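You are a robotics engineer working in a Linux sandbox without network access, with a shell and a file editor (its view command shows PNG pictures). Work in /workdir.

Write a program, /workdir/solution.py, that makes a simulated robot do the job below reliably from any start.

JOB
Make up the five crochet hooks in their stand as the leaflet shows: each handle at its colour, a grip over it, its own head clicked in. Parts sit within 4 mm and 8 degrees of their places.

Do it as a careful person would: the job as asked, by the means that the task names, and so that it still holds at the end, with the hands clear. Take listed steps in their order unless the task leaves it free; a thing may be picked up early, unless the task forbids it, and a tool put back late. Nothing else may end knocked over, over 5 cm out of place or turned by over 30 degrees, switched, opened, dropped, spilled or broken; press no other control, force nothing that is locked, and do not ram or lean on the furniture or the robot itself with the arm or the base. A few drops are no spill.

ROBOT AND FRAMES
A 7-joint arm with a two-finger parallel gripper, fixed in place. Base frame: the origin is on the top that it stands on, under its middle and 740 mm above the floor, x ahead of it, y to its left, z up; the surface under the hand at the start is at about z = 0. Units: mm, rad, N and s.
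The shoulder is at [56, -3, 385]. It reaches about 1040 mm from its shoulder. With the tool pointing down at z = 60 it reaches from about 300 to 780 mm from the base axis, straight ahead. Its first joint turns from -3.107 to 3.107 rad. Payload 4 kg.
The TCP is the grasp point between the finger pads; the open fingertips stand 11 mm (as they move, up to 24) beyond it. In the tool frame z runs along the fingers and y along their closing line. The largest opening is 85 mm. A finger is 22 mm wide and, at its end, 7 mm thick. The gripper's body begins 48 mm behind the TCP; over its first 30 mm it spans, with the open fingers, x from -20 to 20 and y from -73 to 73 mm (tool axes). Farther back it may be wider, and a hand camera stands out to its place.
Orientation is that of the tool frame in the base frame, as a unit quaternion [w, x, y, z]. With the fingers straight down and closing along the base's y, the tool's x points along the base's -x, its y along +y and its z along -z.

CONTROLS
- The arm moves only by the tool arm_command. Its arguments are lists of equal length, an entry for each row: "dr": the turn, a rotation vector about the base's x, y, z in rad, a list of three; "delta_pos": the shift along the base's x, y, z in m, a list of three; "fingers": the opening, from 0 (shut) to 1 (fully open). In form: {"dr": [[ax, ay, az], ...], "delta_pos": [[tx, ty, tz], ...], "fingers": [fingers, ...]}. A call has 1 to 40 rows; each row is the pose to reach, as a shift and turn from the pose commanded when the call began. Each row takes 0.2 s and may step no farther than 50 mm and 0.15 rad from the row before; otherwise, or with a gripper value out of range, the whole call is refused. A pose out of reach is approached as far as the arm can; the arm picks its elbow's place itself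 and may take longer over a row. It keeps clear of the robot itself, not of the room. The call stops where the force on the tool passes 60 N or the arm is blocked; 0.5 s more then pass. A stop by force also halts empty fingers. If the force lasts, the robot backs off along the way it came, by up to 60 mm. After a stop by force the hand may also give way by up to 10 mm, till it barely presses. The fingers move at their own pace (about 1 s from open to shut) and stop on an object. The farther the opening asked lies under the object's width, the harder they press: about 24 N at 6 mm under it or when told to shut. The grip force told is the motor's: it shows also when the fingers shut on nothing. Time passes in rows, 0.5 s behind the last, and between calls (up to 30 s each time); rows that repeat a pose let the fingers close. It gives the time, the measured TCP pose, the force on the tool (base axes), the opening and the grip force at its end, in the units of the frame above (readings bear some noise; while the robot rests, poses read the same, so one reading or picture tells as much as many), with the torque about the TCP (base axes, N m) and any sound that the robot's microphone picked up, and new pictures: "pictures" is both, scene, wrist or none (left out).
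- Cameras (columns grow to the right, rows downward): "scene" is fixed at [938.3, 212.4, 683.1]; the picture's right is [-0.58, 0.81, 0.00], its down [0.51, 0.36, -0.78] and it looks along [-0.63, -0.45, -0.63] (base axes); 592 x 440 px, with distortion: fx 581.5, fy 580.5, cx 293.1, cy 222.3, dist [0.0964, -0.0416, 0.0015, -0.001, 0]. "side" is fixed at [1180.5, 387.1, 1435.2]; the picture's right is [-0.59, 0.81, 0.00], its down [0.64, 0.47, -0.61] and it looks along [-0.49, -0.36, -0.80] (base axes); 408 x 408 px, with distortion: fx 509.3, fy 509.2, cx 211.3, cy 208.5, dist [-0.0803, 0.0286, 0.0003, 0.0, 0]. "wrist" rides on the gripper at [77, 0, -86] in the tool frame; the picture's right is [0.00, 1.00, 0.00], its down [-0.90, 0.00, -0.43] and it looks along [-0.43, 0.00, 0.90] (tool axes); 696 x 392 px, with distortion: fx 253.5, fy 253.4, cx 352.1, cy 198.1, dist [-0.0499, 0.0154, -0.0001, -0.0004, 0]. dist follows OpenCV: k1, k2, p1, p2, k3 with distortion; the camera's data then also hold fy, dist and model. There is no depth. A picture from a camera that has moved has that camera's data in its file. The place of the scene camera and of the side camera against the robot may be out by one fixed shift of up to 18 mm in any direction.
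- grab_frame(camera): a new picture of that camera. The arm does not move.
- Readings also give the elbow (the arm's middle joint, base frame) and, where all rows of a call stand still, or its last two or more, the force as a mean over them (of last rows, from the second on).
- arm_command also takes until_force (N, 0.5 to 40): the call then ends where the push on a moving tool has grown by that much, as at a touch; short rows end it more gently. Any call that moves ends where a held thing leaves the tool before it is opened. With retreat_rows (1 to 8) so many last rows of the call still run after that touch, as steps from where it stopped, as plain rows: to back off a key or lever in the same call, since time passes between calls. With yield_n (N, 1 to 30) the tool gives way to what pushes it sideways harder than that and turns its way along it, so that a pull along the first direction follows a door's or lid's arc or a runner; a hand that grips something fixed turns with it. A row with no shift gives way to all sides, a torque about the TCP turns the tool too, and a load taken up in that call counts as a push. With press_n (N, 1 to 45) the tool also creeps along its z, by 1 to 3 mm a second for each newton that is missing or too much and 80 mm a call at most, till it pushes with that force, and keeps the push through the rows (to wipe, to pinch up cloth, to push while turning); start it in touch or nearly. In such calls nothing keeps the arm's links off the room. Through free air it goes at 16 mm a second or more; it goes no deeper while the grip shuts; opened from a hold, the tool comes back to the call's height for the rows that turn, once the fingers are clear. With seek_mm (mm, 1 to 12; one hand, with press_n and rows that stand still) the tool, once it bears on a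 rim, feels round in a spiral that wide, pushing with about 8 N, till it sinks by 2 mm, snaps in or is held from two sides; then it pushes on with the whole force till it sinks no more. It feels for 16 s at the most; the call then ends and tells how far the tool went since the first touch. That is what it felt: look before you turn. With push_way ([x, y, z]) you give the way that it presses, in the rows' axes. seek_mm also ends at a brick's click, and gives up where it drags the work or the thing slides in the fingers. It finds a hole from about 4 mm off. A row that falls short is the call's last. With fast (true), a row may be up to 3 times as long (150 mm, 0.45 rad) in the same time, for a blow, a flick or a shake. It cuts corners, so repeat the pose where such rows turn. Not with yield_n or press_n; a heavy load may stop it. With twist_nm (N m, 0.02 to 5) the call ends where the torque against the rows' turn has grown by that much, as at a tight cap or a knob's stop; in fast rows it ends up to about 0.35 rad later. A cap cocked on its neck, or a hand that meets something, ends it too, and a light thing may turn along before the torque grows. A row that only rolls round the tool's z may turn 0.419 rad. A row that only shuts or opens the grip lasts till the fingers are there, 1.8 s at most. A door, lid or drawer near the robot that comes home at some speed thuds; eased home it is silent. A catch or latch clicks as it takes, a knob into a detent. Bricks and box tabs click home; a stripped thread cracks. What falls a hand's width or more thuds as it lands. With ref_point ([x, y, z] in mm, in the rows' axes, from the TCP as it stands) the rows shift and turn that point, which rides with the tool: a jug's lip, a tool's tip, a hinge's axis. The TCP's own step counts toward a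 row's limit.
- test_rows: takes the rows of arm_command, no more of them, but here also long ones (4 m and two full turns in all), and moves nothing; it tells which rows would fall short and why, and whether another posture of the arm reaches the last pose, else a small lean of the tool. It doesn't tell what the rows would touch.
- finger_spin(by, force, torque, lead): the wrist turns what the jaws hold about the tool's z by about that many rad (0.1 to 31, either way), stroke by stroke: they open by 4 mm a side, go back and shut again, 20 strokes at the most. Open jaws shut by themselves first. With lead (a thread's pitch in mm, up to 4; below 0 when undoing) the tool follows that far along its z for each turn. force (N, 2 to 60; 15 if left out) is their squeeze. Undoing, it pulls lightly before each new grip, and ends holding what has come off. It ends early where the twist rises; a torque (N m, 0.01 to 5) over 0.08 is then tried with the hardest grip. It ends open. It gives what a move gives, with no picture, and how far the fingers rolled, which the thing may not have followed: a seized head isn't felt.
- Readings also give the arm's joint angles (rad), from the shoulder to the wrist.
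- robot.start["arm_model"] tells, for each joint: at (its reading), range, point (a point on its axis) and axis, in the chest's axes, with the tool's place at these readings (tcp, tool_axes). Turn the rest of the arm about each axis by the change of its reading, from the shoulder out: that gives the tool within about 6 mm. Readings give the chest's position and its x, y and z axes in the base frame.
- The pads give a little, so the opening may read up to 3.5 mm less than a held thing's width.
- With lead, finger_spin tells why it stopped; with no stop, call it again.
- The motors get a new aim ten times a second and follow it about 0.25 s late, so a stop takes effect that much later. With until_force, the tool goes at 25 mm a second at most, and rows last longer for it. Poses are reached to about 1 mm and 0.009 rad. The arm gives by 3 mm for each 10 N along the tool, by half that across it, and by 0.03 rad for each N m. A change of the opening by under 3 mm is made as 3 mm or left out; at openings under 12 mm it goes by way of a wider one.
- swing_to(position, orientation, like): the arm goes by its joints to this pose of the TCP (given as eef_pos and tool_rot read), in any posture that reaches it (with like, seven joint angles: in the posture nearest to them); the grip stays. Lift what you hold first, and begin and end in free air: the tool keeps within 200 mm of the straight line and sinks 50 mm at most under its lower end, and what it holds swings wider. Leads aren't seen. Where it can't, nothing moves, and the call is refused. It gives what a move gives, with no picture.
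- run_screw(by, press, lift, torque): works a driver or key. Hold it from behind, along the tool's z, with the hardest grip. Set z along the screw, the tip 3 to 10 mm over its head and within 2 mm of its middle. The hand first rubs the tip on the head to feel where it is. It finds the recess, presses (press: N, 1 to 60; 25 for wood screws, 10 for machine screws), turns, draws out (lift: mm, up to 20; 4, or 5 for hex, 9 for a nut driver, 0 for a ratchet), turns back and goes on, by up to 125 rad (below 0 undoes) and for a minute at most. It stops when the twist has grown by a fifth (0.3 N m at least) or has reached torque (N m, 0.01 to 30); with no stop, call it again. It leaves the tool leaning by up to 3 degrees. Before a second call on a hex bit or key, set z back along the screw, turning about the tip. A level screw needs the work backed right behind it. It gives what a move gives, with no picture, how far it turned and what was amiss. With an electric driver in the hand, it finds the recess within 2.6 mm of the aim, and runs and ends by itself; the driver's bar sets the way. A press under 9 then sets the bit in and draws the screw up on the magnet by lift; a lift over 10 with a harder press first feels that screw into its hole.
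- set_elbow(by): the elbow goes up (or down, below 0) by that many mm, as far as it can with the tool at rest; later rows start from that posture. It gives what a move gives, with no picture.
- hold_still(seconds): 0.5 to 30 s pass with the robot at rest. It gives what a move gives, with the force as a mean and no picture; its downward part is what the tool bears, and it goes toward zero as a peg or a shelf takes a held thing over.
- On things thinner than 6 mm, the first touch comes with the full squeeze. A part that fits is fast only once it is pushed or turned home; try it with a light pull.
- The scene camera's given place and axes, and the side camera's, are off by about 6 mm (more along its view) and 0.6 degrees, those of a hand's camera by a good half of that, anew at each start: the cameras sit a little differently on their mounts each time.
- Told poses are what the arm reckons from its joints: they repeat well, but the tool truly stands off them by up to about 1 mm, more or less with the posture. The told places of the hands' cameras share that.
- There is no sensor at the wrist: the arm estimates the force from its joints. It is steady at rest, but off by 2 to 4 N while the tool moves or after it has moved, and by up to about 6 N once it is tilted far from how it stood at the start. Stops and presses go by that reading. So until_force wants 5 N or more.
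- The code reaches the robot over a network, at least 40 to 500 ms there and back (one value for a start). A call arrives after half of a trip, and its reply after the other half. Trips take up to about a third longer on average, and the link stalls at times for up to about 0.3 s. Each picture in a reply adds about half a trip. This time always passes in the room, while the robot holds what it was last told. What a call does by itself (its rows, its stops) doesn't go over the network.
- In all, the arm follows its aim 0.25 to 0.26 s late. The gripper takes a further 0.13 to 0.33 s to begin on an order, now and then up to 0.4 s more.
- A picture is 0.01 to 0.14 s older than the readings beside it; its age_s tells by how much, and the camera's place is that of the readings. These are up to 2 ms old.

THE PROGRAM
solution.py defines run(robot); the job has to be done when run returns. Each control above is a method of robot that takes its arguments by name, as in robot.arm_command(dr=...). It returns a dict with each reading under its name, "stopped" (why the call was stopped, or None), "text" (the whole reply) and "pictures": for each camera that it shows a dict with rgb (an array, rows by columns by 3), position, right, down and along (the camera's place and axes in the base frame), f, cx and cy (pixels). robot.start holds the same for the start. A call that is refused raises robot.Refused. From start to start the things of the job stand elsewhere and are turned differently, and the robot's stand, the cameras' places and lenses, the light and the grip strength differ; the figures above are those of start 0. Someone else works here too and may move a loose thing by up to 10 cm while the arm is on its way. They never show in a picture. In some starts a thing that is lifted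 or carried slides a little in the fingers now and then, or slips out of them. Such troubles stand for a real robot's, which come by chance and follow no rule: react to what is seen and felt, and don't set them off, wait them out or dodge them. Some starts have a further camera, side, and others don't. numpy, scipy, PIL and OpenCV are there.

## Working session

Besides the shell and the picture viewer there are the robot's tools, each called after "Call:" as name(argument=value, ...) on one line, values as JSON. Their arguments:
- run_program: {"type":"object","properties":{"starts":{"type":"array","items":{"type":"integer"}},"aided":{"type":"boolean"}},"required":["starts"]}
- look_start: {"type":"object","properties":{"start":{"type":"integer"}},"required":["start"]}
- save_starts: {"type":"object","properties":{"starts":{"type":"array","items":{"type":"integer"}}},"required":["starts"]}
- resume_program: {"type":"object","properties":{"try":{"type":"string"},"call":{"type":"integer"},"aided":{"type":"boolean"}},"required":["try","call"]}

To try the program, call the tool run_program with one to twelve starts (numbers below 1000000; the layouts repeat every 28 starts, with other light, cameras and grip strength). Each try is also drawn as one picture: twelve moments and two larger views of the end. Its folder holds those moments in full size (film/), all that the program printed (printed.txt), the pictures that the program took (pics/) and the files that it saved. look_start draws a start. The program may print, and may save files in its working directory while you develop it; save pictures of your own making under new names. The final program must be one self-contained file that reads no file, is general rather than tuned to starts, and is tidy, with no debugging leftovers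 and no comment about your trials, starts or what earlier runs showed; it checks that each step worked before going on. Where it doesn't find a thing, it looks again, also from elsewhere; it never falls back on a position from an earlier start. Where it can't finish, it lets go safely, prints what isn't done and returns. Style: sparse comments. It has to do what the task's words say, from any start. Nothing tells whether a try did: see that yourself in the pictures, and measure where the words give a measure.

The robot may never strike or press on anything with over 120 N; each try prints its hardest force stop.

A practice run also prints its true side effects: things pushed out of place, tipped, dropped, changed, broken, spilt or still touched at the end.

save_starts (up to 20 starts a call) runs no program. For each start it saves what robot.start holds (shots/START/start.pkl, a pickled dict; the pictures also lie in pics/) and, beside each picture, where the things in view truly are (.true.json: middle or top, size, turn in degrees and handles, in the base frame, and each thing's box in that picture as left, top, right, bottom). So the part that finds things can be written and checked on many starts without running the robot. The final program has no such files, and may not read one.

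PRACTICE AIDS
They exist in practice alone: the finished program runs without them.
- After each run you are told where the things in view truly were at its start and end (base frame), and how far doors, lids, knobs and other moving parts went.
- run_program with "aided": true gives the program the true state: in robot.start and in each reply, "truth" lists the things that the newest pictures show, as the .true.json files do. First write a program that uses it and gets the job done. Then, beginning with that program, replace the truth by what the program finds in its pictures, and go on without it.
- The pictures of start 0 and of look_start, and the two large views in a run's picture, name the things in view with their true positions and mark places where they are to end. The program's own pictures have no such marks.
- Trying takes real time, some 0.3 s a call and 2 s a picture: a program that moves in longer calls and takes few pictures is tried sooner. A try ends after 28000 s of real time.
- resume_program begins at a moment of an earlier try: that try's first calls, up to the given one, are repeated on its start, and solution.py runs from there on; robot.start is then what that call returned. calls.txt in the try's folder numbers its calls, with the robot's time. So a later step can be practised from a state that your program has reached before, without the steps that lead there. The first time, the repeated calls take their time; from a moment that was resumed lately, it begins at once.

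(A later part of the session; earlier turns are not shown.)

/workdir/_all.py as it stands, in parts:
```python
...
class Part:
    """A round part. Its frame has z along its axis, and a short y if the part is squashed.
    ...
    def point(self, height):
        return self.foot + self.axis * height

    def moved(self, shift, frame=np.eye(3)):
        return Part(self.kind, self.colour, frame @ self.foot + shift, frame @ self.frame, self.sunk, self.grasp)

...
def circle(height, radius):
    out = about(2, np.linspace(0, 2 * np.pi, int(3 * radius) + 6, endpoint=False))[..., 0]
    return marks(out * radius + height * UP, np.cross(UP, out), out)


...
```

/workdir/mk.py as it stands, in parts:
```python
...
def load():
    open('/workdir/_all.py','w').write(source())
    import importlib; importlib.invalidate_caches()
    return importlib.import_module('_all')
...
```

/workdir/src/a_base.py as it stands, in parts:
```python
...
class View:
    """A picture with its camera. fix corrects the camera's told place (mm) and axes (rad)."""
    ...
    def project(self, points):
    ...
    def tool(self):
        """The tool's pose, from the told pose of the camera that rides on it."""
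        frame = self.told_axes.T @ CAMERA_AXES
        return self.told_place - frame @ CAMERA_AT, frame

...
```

View /workdir/runs/037_start93/film.png

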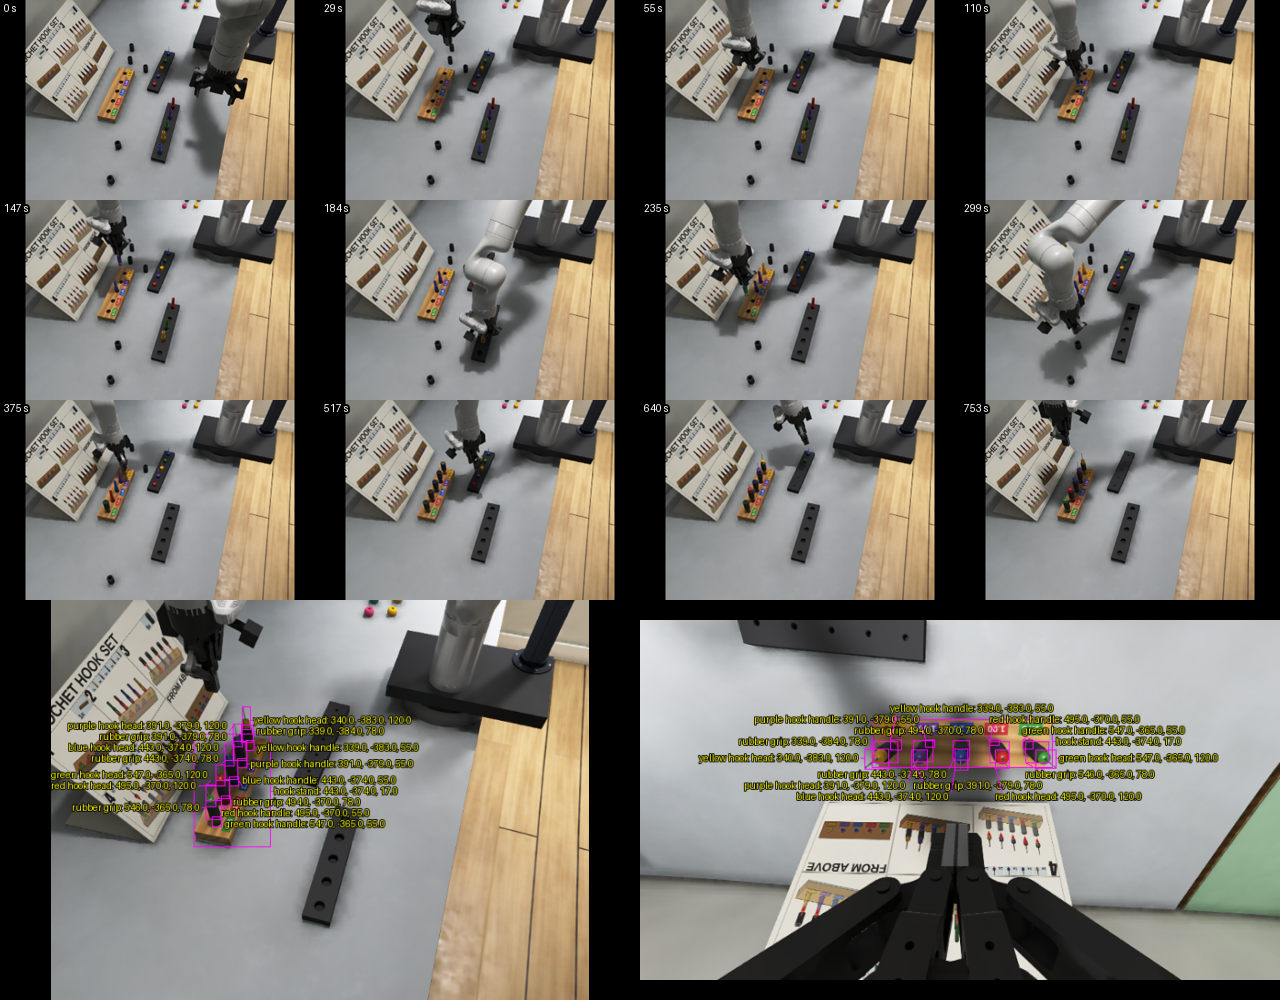

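```bash
cd /workdir && grep -nE "^slide|GRASP|ENTER|HOME" runs/037_start1016/log.txt | awk '!/slide -?0\.(0|25) /' | cut -c1-110 | head -130; cat src/dev.py; cat vv.py
```

```text
65:GRASP the red handle  [634.88 -99.35  58.05] cost 0.09 tilt -0 opening 27
84:slide -7.0 2.27 against 1.33
89:ENTER handle lag 0.3
91:HOME handle short -1.7
100:GRASP the green handle  [734.9  -96.75  58.05] cost 0.04 tilt -0 opening 27
119:slide 3.75 2.54 against 1.67
124:ENTER handle lag 0.1
126:HOME handle short 3.6
135:GRASP the purple handle  [685.12 -98.26  58.05] cost 0.36 tilt -6 opening 27
154:slide 5.0 2.18 against 0.84
159:ENTER handle lag 7.8
167:slide -0.5 2.33 against 2.33
172:ENTER handle lag 8.0
180:slide -0.5 2.24 against 2.24
185:ENTER handle lag 8.7
193:slide -2.5 3.06 against 1.69
198:ENTER handle lag -0.1
200:HOME handle short 2.3
209:GRASP the yellow handle  [784.8  -95.22  58.05] cost 1.01 tilt -18 opening 27
228:slide 1.75 2.64 against 1.61
233:ENTER handle lag 5.0
246:ENTER handle lag 4.8
259:ENTER handle lag 7.2
272:ENTER handle lag 0.2
274:HOME handle short 1.6
283:GRASP the blue handle  [834.42 -93.83  58.57] cost 1.03 tilt -18 opening 27
302:slide 1.5 2.78 against 2.22
307:ENTER handle lag 6.1
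320:ENTER handle lag 5.9
333:ENTER handle lag 8.2
346:ENTER handle lag 5.0
359:ENTER handle lag 6.1
367:slide 1.5 2.74 against 2.45
372:ENTER handle lag 6.1
380:slide 0.5 3.49 against 3.49
385:ENTER handle lag 8.1
393:slide 0.5 3.51 against 3.51
398:ENTER handle lag 0.3
400:HOME handle short 2.2
409:GRASP a grip  [ 387.96 -415.11   19.5 ] cost 0.07 tilt -0 opening 38
428:slide 2.25 2.06 against 1.04
435:ENTER grip lag 0.2
440:HOME grip short 1.8
449:GRASP a grip  [ 460.56 -277.36   19.5 ] cost 0.08 tilt -0 opening 38
468:slide 3.0 2.00 against 0.90
475:ENTER grip lag -0.2
480:HOME grip short 2.4
489:GRASP a grip  [ 403.11 -262.01   19.5 ] cost 0.44 tilt -6 opening 38
509:slide 1.5 2.47 against 1.60
516:ENTER grip lag 0.0
519:slide 0.5 2.73 against 2.73
521:HOME grip short 0.7
530:GRASP a grip  [ 909.75 -239.76   19.5 ] cost 2.70 tilt -36 opening 38
549:slide 1.25 2.63 against 2.51
556:ENTER grip lag 0.1
559:slide 1.25 2.65 against 2.56
561:HOME grip short -0.7
571:GRASP a grip  [ 962.73 -345.52   19.5 ] cost 6.85 tilt 54 opening 38
594:slide -2.5 2.34 against 1.81
601:ENTER grip lag -0.1
606:HOME grip short -1.8
616:GRASP the red head  [ 600.05 -172.79   29.55] cost 0.88 tilt -0 opening 32
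635:slide 3.0 3.21 against 1.09
643:ENTER head lag 2.1
659:ENTER head lag 2.2
675:ENTER head lag 2.4
691:ENTER head lag 2.3
707:ENTER head lag 2.6
723:ENTER head lag 2.6
739:ENTER head lag 6.4
755:ENTER head lag 0.7
757:HOME head short 3.2 
759:HOME head short -0.7 snap
770:GRASP the green head  [ 450.48 -184.25   29.55] cost 1.11 tilt 6 opening 32
789:slide 2.75 3.59 against 1.41
797:ENTER head lag 2.8
813:ENTER head lag 3.0
829:ENTER head lag 2.7
845:ENTER head lag 2.5
861:ENTER head lag 2.6
877:ENTER head lag 3.0
893:ENTER head lag 6.7
909:ENTER head lag 0.6
911:HOME head short -0.5 snap
920:GRASP the purple head  [ 550.19 -176.64   29.55] cost 1.21 tilt 6 opening 32
939:slide 2.25 3.44 against 1.42
947:ENTER head lag 2.4
963:ENTER head lag 2.4
979:ENTER head lag 2.5
995:ENTER head lag 2.5
1011:ENTER head lag 2.5
1027:ENTER head lag 2.3
1043:ENTER head lag 6.1
1059:ENTER head lag 0.8
1061:HOME head short 3.2 
1063:HOME head short -1.1 snap
1075:GRASP the blue head  [ 400.77 -188.05   29.55] cost 1.30 tilt -6 opening 32
1097:slide 1.25 3.37 against 3.22
1105:ENTER head lag 0.7
1107:HOME head short 2.9 
1109:HOME head short -0.7 snap
1120:GRASP the yellow head  [ 500.26 -180.43   29.55] cost 1.88 tilt 18 opening 32
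1142:slide 1.25 2.91 against 2.88
1150:ENTER head lag 1.1
1152:HOME head short 3.9 
1154:HOME head short 3.4 
1156:HOME head short 3.4 
1158:HOME head short -1.5 snap
import pickle, time
_LOG = [None]
def log(*a):
    if _LOG[0] is None: _LOG[0] = open('log.txt', 'w')
    with np.printoptions(suppress=True, precision=2, linewidth=200):
        print(*a, file=_LOG[0], flush=True)
def trace(tag, a, b, L):
    extra = {k: v for k, v in L.items() if not k.startswith('stopped') and k not in ('mean force','text','t','eef_pos','tool_rot','force','ft_torque','finger_gap','gripper_force','joint angles','elbow','chest position','chest axes','truth','pictures',"joints allow a turn about the tool's z of")}
    log('   .', L['t'], tag, a, b if len(b) else '', '->', L['eef_pos'], (L['stopped'] or '')[:200], 'F', L['force'], 'gap', L['finger_gap'], extra or '', 'q', np.round(L['joint angles'], 2))
def keep(name, obj):
    pickle.dump(obj, open(name + '.pkl', 'wb'))
_N = [0]
def keepview(job):
    _N[0] += 1
    r = job.arm.reply
    pickle.dump(dict(pic=dict(r['pictures']['wrist']), gap=r['finger_gap'], fix=job.fix, t=r['t'], stand=job.stand, truth=r.get('truth'),
                     held=job.held and (job.held.kind, job.held.colour, job.held.foot, job.held.frame), fitted=set(job.fitted)), open('view%03d.pkl' % _N[0], 'wb'))
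    log('VIEW', _N[0])
_S = [0]
def show(job, view, part, mask, half=50, scale=4):
    _S[0] += 1
    cx, cy = np.clip(np.round(view.project(part.middle)), 0, (696, 392)).astype(int); x0, y0 = cx - half, cy - half
    rgb = 255 * (view.rgb / 255) ** 0.75
    rgb[cv2.morphologyEx(mask, cv2.MORPH_GRADIENT, np.ones((2, 2))) > 0] *= (0.7, 1.2, 1.2)
    im = cv2.copyMakeBorder(rgb, half, half, half, half, cv2.BORDER_CONSTANT)[cy:cy + 2 * half, cx:cx + 2 * half]
    im = np.clip(cv2.resize(im, None, fx=scale, fy=scale, interpolation=cv2.INTER_CUBIC), 0, 255).astype(np.uint8)
    for _, o, *_ in part.sights(view, mask, None):
        for p in view.project(part.placed(o[:, 0])):
            q = (p - (x0, y0) + 0.5) * scale - 0.5
            if abs(q).max() < 5000: cv2.circle(im, tuple(np.round(q * 16).astype(int).tolist()), 12, (255, 255, 255), -1, cv2.LINE_AA, 4)
    cv2.imwrite('show%03d_v%03d.jpg' % (_S[0], _N[0]), im[..., ::-1])
import sys,pickle,numpy as np
from PIL import Image
ims=[]
for a in sys.argv[1:]:
    r,n=a.split(':'); v=pickle.load(open(f'runs/{r}/view{int(n):03d}.pkl','rb'))
    ims.append(np.asarray(v['pic']['rgb'],np.uint8))
while len(ims)%2: ims.append(0*ims[0])
Image.fromarray(np.vstack([np.hstack(ims[i:i+2]) for i in range(0,len(ims),2)])).save('v/m.png')
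```

Call:
run_program(starts=[1016], aided=true)

```text
start 1016: the program ran to its end; ended at 949 s after 451 calls; force stops 0; side effects: none; picture: runs/038_start1016/film.png
truly, at the start (base frame, mm): hook stand middle [667.0, -312.0, 17.0], turned -5.0 degrees; green hook handle middle [735.0, -97.0, 49.0], turned -178.0 degrees; rubber grip middle [962.0, -346.0, 20.0], turned -95.0 degrees; red hook handle middle [635.0, -100.0, 49.0], turned -178.0 degrees; rubber grip middle [909.0, -240.0, 20.0], turned 38.0 degrees; blue hook handle middle [835.0, -94.0, 49.0], turned -178.0 degrees; rubber grip middle [403.0, -262.0, 20.0], turned 169.0 degrees; purple hook handle middle [685.0, -98.0, 49.0], turned -178.0 degrees; rubber grip middle [388.0, -416.0, 20.0], turned -162.0 degrees; yellow hook handle middle [785.0, -96.0, 49.0], turned -178.0 degrees; rubber grip middle [461.0, -278.0, 20.0], turned -149.0 degrees; green hook head middle [450.0, -185.0, 44.0], turned -176.0 degrees; red hook head middle [600.0, -173.0, 44.0], turned -176.0 degrees; blue hook head middle [400.0, -188.0, 44.0], turned -176.0 degrees; purple hook head middle [550.0, -177.0, 44.0], turned -176.0 degrees; yellow hook head middle [500.0, -181.0, 44.0], turned -176.0 degrees
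truly, at the end (base frame, mm): hook stand middle [667.0, -312.0, 17.0], turned -5.0 degrees; green hook handle middle [563.0, -303.0, 55.0], turned 180.0 degrees; rubber grip middle [719.0, -317.0, 78.0], turned -175.0 degrees; red hook handle middle [615.0, -307.0, 55.0], turned 177.0 degrees; rubber grip middle [771.0, -321.0, 78.0], turned -11.0 degrees; blue hook handle middle [667.0, -312.0, 55.0], turned 160.0 degrees; rubber grip middle [667.0, -312.0, 78.0], turned -123.0 degrees; purple hook handle middle [719.0, -316.0, 55.0], turned 160.0 degrees; rubber grip middle [563.0, -304.0, 78.0], turned -136.0 degrees; yellow hook handle middle [770.0, -321.0, 55.0], turned 166.0 degrees; rubber grip middle [616.0, -308.0, 78.0], turned -142.0 degrees; green hook head middle [563.0, -303.0, 120.0], turned -176.0 degrees; red hook head middle [615.0, -307.0, 120.0], turned 177.0 degrees; blue hook head middle [667.0, -312.0, 120.0], turned -108.0 degrees; purple hook head middle [719.0, -316.0, 120.0], turned -48.0 degrees; yellow hook head middle [771.0, -321.0, 120.0], turned 65.0 degrees
```

```bash
cd /workdir && sed -n 1,140p src/a_base.py
```

```text
"""Makes up five crochet hooks in their stand: handles, then grips, then heads."""
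import contextlib
import copy
import itertools

import cv2
import numpy as np
from scipy.ndimage import maximum_filter1d, uniform_filter1d
from scipy.optimize import least_squares
from scipy.spatial import ConvexHull
from scipy.spatial.transform import Rotation

# Lengths are in mm and angles in rad. Colours are in the order of the stand's labels.
COLOURS = ("green", "red", "blue", "purple", "yellow")
UP = np.array([0.0, 0.0, 1.0])


def turn(vector):
    return Rotation.from_rotvec(vector).as_matrix()


def about(axis, angle):
    """Rotation matrices about x, y or z (0, 1, 2) for an array of angles."""
    return turn(np.asarray(angle, float).reshape(-1, 1) * np.eye(3)[axis]).reshape(np.shape(angle) + (3, 3))


def tool_frame(heading, tilt):
    """The camera looks toward heading; a positive tilt lowers the camera's side."""
    return about(2, heading) @ about(1, np.pi - np.asarray(tilt))


def wrap(angle):
    return (angle + np.pi) % (2 * np.pi) - np.pi


def at(xy, z):
    return np.array([xy[0], xy[1], z], float)


def level_distance(a, b):
    return np.hypot(a[0] - b[0], a[1] - b[1])


def unit(v):
    return v / np.maximum(np.linalg.norm(v, axis=-1, keepdims=True), 1e-9)


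def ramp(value, low, high):
    return np.clip((value - low) / (high - low), 0, 1)


def grid(*axes):
    return np.stack(np.meshgrid(*axes, indexing="ij"), -1).reshape(-1, len(axes))


def span(half, step):
    return np.arange(-round(half / step), round(half / step) + 1) * float(step)


def carry(pose, points):
    """Points of a thing's own frame in the base frame, for a pose (x, y, yaw) or an array of them."""
    pose = np.asarray(pose, float)
    return np.asarray(points, float) @ about(2, -pose[..., 2]) + (pose * (1, 1, 0))[..., None, :]


def block(x, y, yaw, half_u, half_v, top):
    return carry((x, y, yaw), grid([-half_u, half_u], [-half_v, half_v], [0, top]))


# ---------------------------------------------------------------- the hand

CAMERA_AT = np.array([76.8, 0.0, -86.6])
CAMERA_AXES = np.array([[0, 1, 0], [-0.9028, 0, -0.4301], [-0.4301, 0, 0.9028]])


def tip_reach(gap):
    """How far the fingertips stand beyond the TCP."""
    return np.sqrt(57.5 ** 2 - (gap / 2 - 5.7) ** 2) - 33.0


def finger_links(gap):
    """Each link of a finger: its ends in the tool's y and z, its radius and its half width."""
    h, e = gap / 2, tip_reach(gap)
    drive = 0.68 - 0.8 * gap / 85
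    inner, outer = (h + 7.5, e - 44.5), (h + 25.5, e - 51)
    knuckle = (30.6 + 31.7 * np.cos(drive), -83.5 + 31.7 * np.sin(drive))
    return [((h + 4, e - 4), (h + 4, e - 34), 4, 11), ((h + 9, e - 22), (h + 10, e - 40), 5.5, 8),
            (inner, outer, 6.5, 13.5), ((13.2, -77.5), inner, 6.5, 19.5),
            (outer, knuckle, 6.5, 13.5), (knuckle, (30.6, -83.5), 7, 13.5)]


def hand_solids(gap):
    """The parts of the hand that its own camera sees, each as the corners of a convex solid."""
    ring = np.exp(1j * np.pi / 4 * (np.arange(8) + 0.5)) * 1.06
    solids = [np.array(list(itertools.product((-20, 20), (-22, 22), (-80, -62))), float),
              np.array([(40 * c.real, 40 * c.imag, z) for c in ring for z in (-76, -100)])]
    for side in (-1, 1):
        h, e = gap / 2, tip_reach(gap)
        solids.append(np.array(list(itertools.product((-11, 11), (side * h, side * (h + 7.5)), (e, e - 38)))))
        for a, b, r, w in finger_links(gap)[1:]:
            solids.append(np.array([(x, side * (y + r * c.real), z + r * c.imag)
                                    for y, z in (a, b) for c in ring for x in (-w, w)]))
    return solids


def hand_balls(gap, play=0):
    """Balls (x, y, z, radius) in the tool frame that fill the hand, its camera and the wrist.

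    With play, they fill the fingers' way as these open that much farther.
    """
    balls = []
    for opening in np.linspace(gap, gap + play, int(np.ceil(play / 18)) + 1):
        links = finger_links(opening)
        links[0] = (np.subtract(links[0][0], (0, 6)),) + links[0][1:]  # the grasp itself keeps the very tips clear
        for (a, b, r, w), side in itertools.product(links, (-1, 1)):
            count = int(np.hypot(*np.subtract(a, b)) / (1.5 * r)) + 2
            for (y, z), x in itertools.product(np.linspace(a, b, count), np.linspace(r - w, w - r, 2 + (w > 2 * r))):
                balls.append((x, side * y, z, r))
    balls += [(x, y, -68, 12) for x in (-9, 9) for y in (-15, 0, 15)]
    balls += [(0, 0, z, 42) for z in (-105, -130)] + [(0, 0, z, 50) for z in range(-165, -330, -35)]
    balls += [(82 + 0.9 * s, y, -96 + 0.43 * s, 18) for s in (-7, 7) for y in (-7, 7)]
    balls += [(55, 0, -115, 18), (-42, 0, -122, 26)] + [(60, y, -168, 26) for y in (-25, 25)]
    return np.array(balls, float)


# ---------------------------------------------------------------- the arm

class Kinematics:
    def __init__(self, start):
        model, chest = start["arm_model"], np.array(start["chest position"])
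        self.rest, self.limits = np.array(model["at"]), np.array(model["range"])
        self.points, self.axes = np.array(model["point"]) + chest, unit(np.array(model["axis"]))
        self.tcp, self.frame = np.array(model["tcp"]) + chest, np.array(model["tool_axes"]).T
        self.shoulder = at(self.points[0], self.points[1][2])
        self.upper, self.fore, self.hand = (np.linalg.norm(a - b) for a, b in (
            self.points[[1, 3]], self.points[[3, 5]], (self.points[5], self.tcp)))

    def bearing(self, p):
        return np.arctan2(p[1] - self.shoulder[1], p[0] - self.shoulder[0])
```

```bash
cd /workdir && cat > sl.py <<'EOF'
"""sl.py RUN : true held part vs assumed (aided runs)"""
import sys,glob,pickle,numpy as np,mk
A=mk.load()
for r in sys.argv[1:]:
  last=None
  for f in sorted(glob.glob(f'runs/{r}/view*.pkl')):
    v=pickle.load(open(f,'rb'))
    if not v['held'] or not v['truth']: last=None; continue
    kind,colour,foot,frame=v['held']
    view=A.View(v['pic'],v['fix'],v['gap']); p,F=view.tool()
    part=A.Part(kind,colour,foot,frame).moved(p,F)
    L={'handle':43,'grip':19.5,'head':34}[kind]
    c=part.point(L)
    T=v['truth']; T=T['things'] if isinstance(T,dict) else T
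    t=min([t for t in T if kind in t['name']],key=lambda t:np.linalg.norm(np.array(t['centre'])-c))
    d=np.array(t['centre'])-c
    print(f[-7:-4],kind,colour,'d(part frame x,y,z)',(d@part.frame).round(1),'tilt',t['tilt'],'foot_top',t['foot_top_z'],'assumed foot z %.1f'%part.foot[2],'tool tilt %.0f'%np.degrees(np.arcsin(F[2,0])),'foot_tool',np.round(foot,1))
EOF
python3 sl.py 038_start1016 | cut -c1-170;  grep -nE "^slide|ENTER|HOME" runs/038_start1016/log.txt | awk '!/slide -?0\.(0|25) /' | cut -d: -f2 | tr '\n' ';' | cut -c1-3000
```

```text
014 handle red d(part frame x,y,z) [ 1.5 -0.6  0.6] tilt 0 foot_top [125.0, 211.0] assumed foot z 124.4 tool tilt -1 foot_tool [ 0.7  0.  82.5]
015 handle red d(part frame x,y,z) [ 1.6 -0.8  0.2] tilt 0 foot_top [58.0, 144.0] assumed foot z 57.8 tool tilt -1 foot_tool [ 0.7  0.  82.5]
019 handle green d(part frame x,y,z) [ 0.6 -0.8  0.5] tilt 0 foot_top [125.0, 211.0] assumed foot z 124.5 tool tilt -0 foot_tool [ 0.   0.  82.5]
020 handle green d(part frame x,y,z) [ 1.1 -0.9  0.6] tilt 0 foot_top [58.0, 144.0] assumed foot z 57.4 tool tilt -0 foot_tool [ 0.   0.  82.5]
024 handle purple d(part frame x,y,z) [ 2.  -0.4  0. ] tilt 1 foot_top [124.0, 210.0] assumed foot z 124.0 tool tilt -7 foot_tool [ 7.9  0.  82. ]
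025 handle purple d(part frame x,y,z) [ 1.6 -0.4  0.2] tilt 1 foot_top [58.0, 144.0] assumed foot z 57.8 tool tilt -7 foot_tool [ 7.9  0.  82. ]
026 handle purple d(part frame x,y,z) [ 1.7  0.3 -5.1] tilt 1 foot_top [119.0, 205.0] assumed foot z 124.1 tool tilt -7 foot_tool [ 7.3  0.  77. ]
027 handle purple d(part frame x,y,z) [ 1.7  0.3 -5.2] tilt 1 foot_top [52.0, 138.0] assumed foot z 57.2 tool tilt -7 foot_tool [ 7.3  0.  77. ]
031 handle yellow d(part frame x,y,z) [ 0.5 -0.4  0.6] tilt 2 foot_top [124.0, 211.0] assumed foot z 124.4 tool tilt -20 foot_tool [21.4 -0.  78.8]
032 handle yellow d(part frame x,y,z) [ 1.1 -0.5  0.2] tilt 2 foot_top [70.0, 156.0] assumed foot z 69.8 tool tilt -20 foot_tool [21.4 -0.  78.8]
033 handle yellow d(part frame x,y,z) [ 0.3 -0.4 -0.2] tilt 2 foot_top [125.0, 212.0] assumed foot z 125.2 tool tilt -20 foot_tool [21.4  0.  78.8]
034 handle yellow d(part frame x,y,z) [ 1.2 -0.1  1. ] tilt 2 foot_top [69.0, 156.0] assumed foot z 69.0 tool tilt -20 foot_tool [21.4  0.  78.8]
035 handle yellow d(part frame x,y,z) [ 0.2 -0.2  0.5] tilt 2 foot_top [125.0, 211.0] assumed foot z 124.5 tool tilt -20 foot_tool [21.4  0.  78.8]
036 handle yellow d(part frame x,y,z) [ 1.2 -0.2  0.6] tilt 2 foot_top [69.0, 156.0] assumed foot z 69.4 tool tilt -20 foot_tool [21.4  0.  78.8]
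037 handle yellow d(part frame x,y,z) [ 0.5 -0.5  0.6] tilt 2 foot_top [125.0, 211.0] assumed foot z 124.4 tool tilt -20 foot_tool [21.4  0.  78.8]
038 handle yellow d(part frame x,y,z) [ 0.7 -0.6  0. ] tilt 2 foot_top [69.0, 156.0] assumed foot z 69.0 tool tilt -20 foot_tool [21.4  0.  78.8]
042 handle blue d(part frame x,y,z) [ 2.   0.1 -0.2] tilt 1 foot_top [124.0, 210.0] assumed foot z 124.2 tool tilt -19 foot_tool [20.9 -0.  79. ]
043 handle blue d(part frame x,y,z) [ 2.1  0.2 -0.3] tilt 1 foot_top [69.0, 155.0] assumed foot z 69.3 tool tilt -19 foot_tool [20.9 -0.  79. ]
044 handle blue d(part frame x,y,z) [ 2.7 -0.6 -0.4] tilt 1 foot_top [124.0, 210.0] assumed foot z 124.4 tool tilt -19 foot_tool [20.9  0.  79. ]
045 handle blue d(part frame x,y,z) [ 1.9 -0.8 -0.4] tilt 1 foot_top [69.0, 155.0] assumed foot z 69.4 tool tilt -19 foot_tool [20.9  0.  79. ]
046 handle blue d(part frame x,y,z) [ 2.3 -0.5 -0.3] tilt 1 foot_top [124.0, 210.0] assumed foot z 124.3 tool tilt -19 foot_tool [20.9  0.  79. ]
047 handle blue d(part frame x,y,z) [ 2.2  0.1 -0.2] tilt 1 foot_top [69.0, 155.0] assumed foot z 69.2 tool tilt -19 foot_tool [20.9  0.  79. ]
048 handle blue d(part frame x,y,z) [ 2.2 -0.3 -0.2] tilt 1 foot_top [124.0, 210.0] assumed foot z 124.2 tool tilt -19 foot_tool [20.9  0.  79. ]
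049 handle blue d(part frame x,y,z) [ 1.9 -0.8 -0.4] tilt 1 foot_top [69.0, 155.0] assumed foot z 69.4 tool tilt -19 foot_tool [20.9  0.  79. ]
053 grip black d(part frame x,y,z) [ 0.8 -0.9  1.1] tilt 0 foot_top [142.0, 182.0] assumed foot z 141.4 tool tilt 0 foot_tool [ 0.   0.  40.3]
054 grip black d(part frame x,y,z) [ 0.7 -0.5  1. ] tilt 0 foot_top [122.0, 162.0] assumed foot z 121.5 tool tilt 0 foot_tool [ 0.   0.  40.3]
055 grip black d(part frame x,y,z) [ 1.  -0.1 -2.4] tilt 0 foot_top [89.0, 128.0] assumed foot z 90.9 tool tilt 0 foot_tool [ 0.   0.  37.3]
059 grip black d(part frame x,y,z) [ 1.3 -0.3  0.6] tilt 0 foot_top [142.0, 181.0] assumed foot z 141.9 tool tilt -0 foot_tool [ 0.1  0.  40.3]
060 grip black d(part frame x,y,z) [ 1.2 -0.4  0.6] tilt 0 foot_top [122.0, 161.0] assumed foot z 121.9 tool tilt -0 foot_tool [ 0.1  0.  40.3]
061 grip black d(part frame x,y,z) [ 1.4 -0.5 -2.3] tilt 0 foot_top [88.0, 128.0] assumed foot z 90.8 tool tilt -0 foot_tool [ 0.   0.  37.5]
065 grip black d(part frame x,y,z) [0.9 0.4 0.6] tilt 0 foot_top [142.0, 182.0] assumed foot z 141.9 tool tilt -6 foot_tool [ 2.3  0.  40.2]
066 grip black d(part frame x,y,z) [0.8 0.3 1. ] tilt 0 foot_top [122.0, 161.0] assumed foot z 121.5 tool tilt -6 foot_tool [ 2.3  0.  40.2]
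067 grip black d(part frame x,y,z) [ 0.9  0.7 -1.3] tilt 0 foot_top [90.0, 129.0] assumed foot z 90.8 tool tilt -6 foot_tool [ 2.1  0.  38.4]
071 grip black d(part frame x,y,z) [1.  0.1 0.4] tilt 0 foot_top [141.0, 181.0] assumed foot z 141.1 tool tilt -36 foot_tool [12.9  0.  36.1]
072 grip black d(part frame x,y,z) [ 1.1 -0.1  0.9] tilt 0 foot_top [122.0, 161.0] assumed foot z 121.6 tool tilt -36 foot_tool [12.9  0.  36.1]
073 grip black d(part frame x,y,z) [1.1 0.2 1.1] tilt 0 foot_top [91.0, 130.0] assumed foot z 90.4 tool tilt -36 foot_tool [12.9  0.  36.1]
077 grip black d(part frame x,y,z) [-0.3 -0.6  0.3] tilt 0 foot_top [155.0, 194.0] assumed foot z 155.2 tool tilt 54 foot_tool [-17.8   0.   31.2]
078 grip black d(part frame x,y,z) [ 0.7 -0.1 -0.6] tilt 0 foot_top [135.0, 174.0] assumed foot z 135.1 tool tilt 54 foot_tool [-17.8   0.   31.2]
079 grip black d(part frame x,y,z) [ 0.8 -0.4  0.1] tilt 0 foot_top [92.0, 132.0] assumed foot z 92.4 tool tilt 54 foot_tool [-17.8   0.   31.2]
083 head red d(part frame x,y,z) [ 0.4 -0.2  0.9] tilt 0 foot_top [153.0, 222.0] assumed foot z 153.1 tool tilt 0 foot_tool [ 0.  0. 38.]
084 head red d(part frame x,y,z) [ 0.1 -0.3  0. ] tilt 0 foot_top [133.0, 202.0] assumed foot z 133.0 tool tilt 0 foot_tool [ 0.  0. 38.]
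088 head green d(part frame x,y,z) [ 1.7 -0.2  0.1] tilt 0 foot_top [154.0, 223.0] assumed foot z 153.9 tool tilt 6 foot_tool [-2.1 -0.  38.8]
089 head green d(part frame x,y,z) [1.2 0.  0.3] tilt 0 foot_top [134.0, 202.0] assumed foot z 133.7 tool tilt 6 foot_tool [-2.1 -0.  38.8]
090 head green d(part frame x,y,z) [ 1.6 -0.6 -3.2] tilt 0 foot_top [151.0, 219.0] assumed foot z 154.2 tool tilt 6 foot_tool [-1.8  0.  35.5]
091 head green d(part frame x,y,z) [ 0.9 -0.6 -2.5] tilt 0 foot_top [131.0, 199.0] assumed foot z 133.5 tool tilt 6 foot_tool [-1.8  0.  35.5]
092 head green d(part frame x,y,z) [ 1.6 -0.5 -3. ] tilt 0 foot_top [151.0, 220.0] assumed foot z 154.0 tool tilt 6 foot_tool [-1.8  0.  35.5]
093 head green d(part frame x,y,z) [ 1.8 -0.2 -2.9] tilt 0 foot_top [131.0, 199.0] assumed foot z 133.9 tool tilt 6 foot_tool [-1.8  0.  35.5]
094 head green d(part frame x,y,z) [ 1.  -0.2 -2.8] tilt 0 foot_top [151.0, 219.0] assumed foot z 153.8 tool tilt 6 foot_tool [-1.8  0.  35.5]
095 head green d(part frame x,y,z) [ 1.1  0.  -3.2] tilt 0 foot_top [131.0, 199.0] assumed foot z 134.2 tool tilt 6 foot_tool [-1.8  0.  35.5]
096 head green d(part frame x,y,z) [ 1.5 -0.6 -3. ] tilt 0 foot_top [151.0, 219.0] assumed foot z 154.0 tool tilt 6 foot_tool [-1.8  0.  35.5]
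097 head green d(part frame x,y,z) [ 1.1 -0.6 -3.2] tilt 0 foot_top [131.0, 199.0] assumed foot z 134.2 tool tilt 6 foot_tool [-1.8  0.  35.5]
098 head green d(part frame x,y,z) [ 1.3 -0.1 -2.2] tilt 0 foot_top [151.0, 220.0] assumed foot z 154.2 tool tilt 6 foot_tool [-1.8  0.  35.5]
099 head green d(part frame x,y,z) [ 1.1 -0.6 -2.7] tilt 0 foot_top [131.0, 199.0] assumed foot z 133.7 tool tilt 6 foot_tool [-1.8  0.  35.5]
100 head green d(part frame x,y,z) [ 1.4  0.  -2.9] tilt 0 foot_top [151.0, 219.0] assumed foot z 153.9 tool tilt 6 foot_tool [-1.8  0.  35.5]
101 head green d(part frame x,y,z) [ 1.3 -0.5 -3.2] tilt 0 foot_top [131.0, 199.0] assumed foot z 134.2 tool tilt 6 foot_tool [-1.8  0.  35.5]
102 head green d(part frame x,y,z) [ 1.1 -0.6 -3.2] tilt 0 foot_top [151.0, 219.0] assumed foot z 154.2 tool tilt 6 foot_tool [-1.8  0.  35.5]
103 head green d(part frame x,y,z) [ 1.  -0.7 -2.9] tilt 0 foot_top [131.0, 199.0] assumed foot z 133.9 tool tilt 6 foot_tool [-1.8  0.  35.5]
107 head purple d(part frame x,y,z) [ 0.2  0.4 -0.2] tilt 0 foot_top [154.0, 222.0] assumed foot z 154.2 tool tilt 6 foot_tool [-2.1 -0.  38.8]
108 head purple d(part frame x,y,z) [ 0.3  0.7 -0.2] tilt 0 foot_top [134.0, 203.0] assumed foot z 134.2 tool tilt 6 foot_tool [-2.1 -0.  38.8]
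112 head blue d(part frame x,y,z) [0.4 0.8 0.2] tilt 0 foot_top [142.0, 210.0] assumed foot z 141.8 tool tilt -6 foot_tool [ 2.1  0.  38.8]
113 head blue d(part frame x,y,z) [1.3 0.2 0.8] tilt 0 foot_top [122.0, 191.0] assumed foot z 122.2 tool tilt -6 foot_tool [ 2.1  0.  38.8]
117 head yellow d(part frame x,y,z) [0.3 0.5 0.1] tilt 0 foot_top [142.0, 210.0] assumed foot z 141.9 tool tilt 18 foot_tool [-7.  -0.  39.8]
118 head yellow d(part frame x,y,z) [ 0.2  0.4 -0.2] tilt 0 foot_top [122.0, 190.0] assumed foot z 122.2 tool tilt 18 foot_tool [-7.  -0.  39.8]
slide -7.0 2.03 against 0.65;ENTER handle lag 0.0;HOME handle short -2.4;slide 4.0 2.62 against 0.82;ENTER handle lag -0.3;HOME handle short 4.0;slide 5.0 2.21 against 1.10;ENTER handle lag 9.3;slide -1.0 2.53 against 2.53;ENTER handle lag -0.2;HOME handle short 5.3;slide 1.25 2.35 against 2.29;ENTER handle lag 3.9;slide 1.25 2.34 against 2.28;ENTER handle lag 3.3;slide 1.0 2.21 against 2.21;ENTER handle lag 6.3;slide 1.25 2.32 against 2.31;ENTER handle lag 0.3;HOME handle short 0.6;slide 1.25 2.77 against 2.68;ENTER handle lag 5.4;slide 3.0 2.62 against 2.45;ENTER handle lag 5.0;slide 1.25 2.77 against 2.65;ENTER handle lag 7.1;slide 1.25 2.73 against 2.62;ENTER handle lag -0.1;HOME handle short 1.3;slide 3.0 2.00 against 0.70;ENTER grip lag 0.1;HOME grip short 1.9;slide 2.75 1.89 against 0.94;ENTER grip lag -0.2;HOME grip short 2.3;slide 1.75 2.90 against 1.93;ENTER grip lag -0.0;HOME grip short 1.2;slide 1.0 2.79 against 2.79;ENTER grip lag 0.2;slide 1.0 2.76 against 2.76;HOME grip short -0.3;slide -2.5 2.29 against 2.00;ENTER grip lag 0.4;slide -2.5 2.97 against 1.85;HOME grip short -0.8;slide 1.25 3.46 against 3.34;ENTER head lag 1.0;HOME head short 0.0 snap;slide 3.25 3.51 against 1.07;ENTER head lag 2.7;ENTER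 head lag 3.0;ENTER head lag 3.0;ENTER head lag 2.8;ENTER head lag 3.1;ENTER head lag 3.0;ENTER head lag 7.2;ENTER head lag 1.1;HOME head short -0.4 snap;slide 1.5 3.46 against 3.11;ENTER head lag 1.3;HOME head short 4.0 ;HOME head short 3.7 ;HOME head short -0.7 snap;slide 1.0 2.52 against 2.52;ENTER head lag 0.6;HOME head short 3.5 ;HOME head short -0.5 snap;slide 1.75 3.01 against 2.90;ENTER head lag 1.2;HOME head short 4.2 ;HOME head short 3.6 ;HOME head short -1.0 snap;
```

```bash
cd /workdir && grep -E "calibrated|close_in|^stand" runs/038_start1016/log.txt | head -24 | cut -c1-160; cat > sv.py <<'EOF'
"""sv.py RUN:VIEW ... : crops of the held part with its assumed outline"""
import sys,pickle,numpy as np,cv2,mk
from PIL import Image
A=mk.load(); ims=[]
for a in sys.argv[1:]:
    r,n=a.split(':'); v=pickle.load(open(f'runs/{r}/view{int(n):03d}.pkl','rb'))
    view=A.View(v['pic'],v['fix'],v['gap']); part=A.Part(*v['held']).moved(*view.tool())
    c=view.project(part.middle); s=4; hx,hy=40,70
    x0,y0=int(c[0])-hx,int(c[1])-hy
    im=cv2.copyMakeBorder(np.asarray(v['pic']['rgb'],np.uint8),100,100,100,100,cv2.BORDER_CONSTANT)[y0+100:y0+100+2*hy,x0+100:x0+100+2*hx]
    im=(255*(im/255)**0.7).astype(np.uint8)
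    im=cv2.resize(im,None,fx=s,fy=s,interpolation=cv2.INTER_CUBIC)
    for h,rad in part.profile:
        t=np.linspace(0,2*np.pi,16,endpoint=False)
        for p in view.project(part.point(h)+rad*(np.cos(t)[:,None]*part.frame[:,0]+np.sin(t)[:,None]*part.frame[:,1])):
            q=(p-(x0,y0)+0.5)*s-0.5; cv2.circle(im,tuple(np.round(q*16).astype(int).tolist()),14,(0,255,255),-1,cv2.LINE_AA,4)
    cv2.putText(im,a[-3:],(4,16),0,0.6,(255,0,255),2); ims.append(im)
while len(ims)%4: ims.append(0*ims[0])
Image.fromarray(np.vstack([np.hstack(ims[i:i+4]) for i in range(0,len(ims),4)])).save('v/m.png')
EOF
R=038_start1016; python3 sv.py $R:014 $R:015 $R:020 $R:025 $R:053 $R:054 $R:088 $R:089
```

```text
calibrated [ 1.03  5.61 -0.87] [-0.33  0.49  0.27] [ 667.54 -311.61   -0.08] [ 700.35 -431.26    2.91]
close_in the red handle score 0.77 share 0.27 [-1.    0.53 -0.  ] [0.62 0.19]
close_in the red handle score 0.81 share 0.27 [-0.03 -0.59 -0.  ] [0.7  0.08]
stand labels 0.97 share 0.91 sight 1.00 [ 0.18 -0.09  0.02]
stand labels 0.97 share 0.93 sight 0.89 [-0.12  0.03 -0.04]
close_in the red handle score 0.97 share 0.73 [0.79 0.38 0.  ] [0.28 0.11]
close_in the green handle score 0.95 share 0.69 [-0.69  0.74  0.01] [ 0.39 -0.19]
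close_in the green handle score 0.95 share 0.57 [ 0.11 -0.33 -0.01] [ 0.23 -0.31]
stand labels 0.96 share 0.89 sight 0.95 [0.32 0.04 0.06]
stand labels 0.97 share 0.90 sight 0.68 [-0.13 -0.18 -0.06]
close_in the green handle score 0.96 share 0.74 [0.81 0.2  0.  ] [0.19 0.08]
close_in the purple handle score 0.87 share 0.59 [-1.03  0.26 -0.01] [0.46 0.5 ]
close_in the purple handle score 0.96 share 0.49 [-0.14 -0.26  0.  ] [0.93 0.62]
stand labels 0.96 share 0.87 sight 0.66 [-0.01  0.15  0.11]
stand labels 0.96 share 0.96 sight 0.60 [ 0.14 -0.27 -0.09]
stand labels 0.97 share 0.87 sight 0.66 [-0.28  0.16  0.09]
stand labels 0.96 share 0.96 sight 0.60 [ 0.29 -0.09 -0.05]
close_in the purple handle score 0.96 share 0.81 [ 0.52  0.53 -0.  ] [ 0.14 -0.05]
close_in the yellow handle score 0.93 share 0.82 [-0.38  0.28 -0.01] [0.69 0.08]
close_in the yellow handle score 0.96 share 0.72 [ 0.03 -0.14  0.01] [1.49 0.47]
stand labels 0.95 share 0.90 sight 0.40 [ 0.01 -0.21  0.35]
stand labels 0.95 share 0.90 sight 0.40 [ 0.07  0.13 -0.08]
stand labels 0.95 share 0.92 sight 0.40 [-0.12 -0.04  0.06]
stand labels 0.95 share 0.92 sight 0.40 [-0.01 -0.01 -0.14]
```

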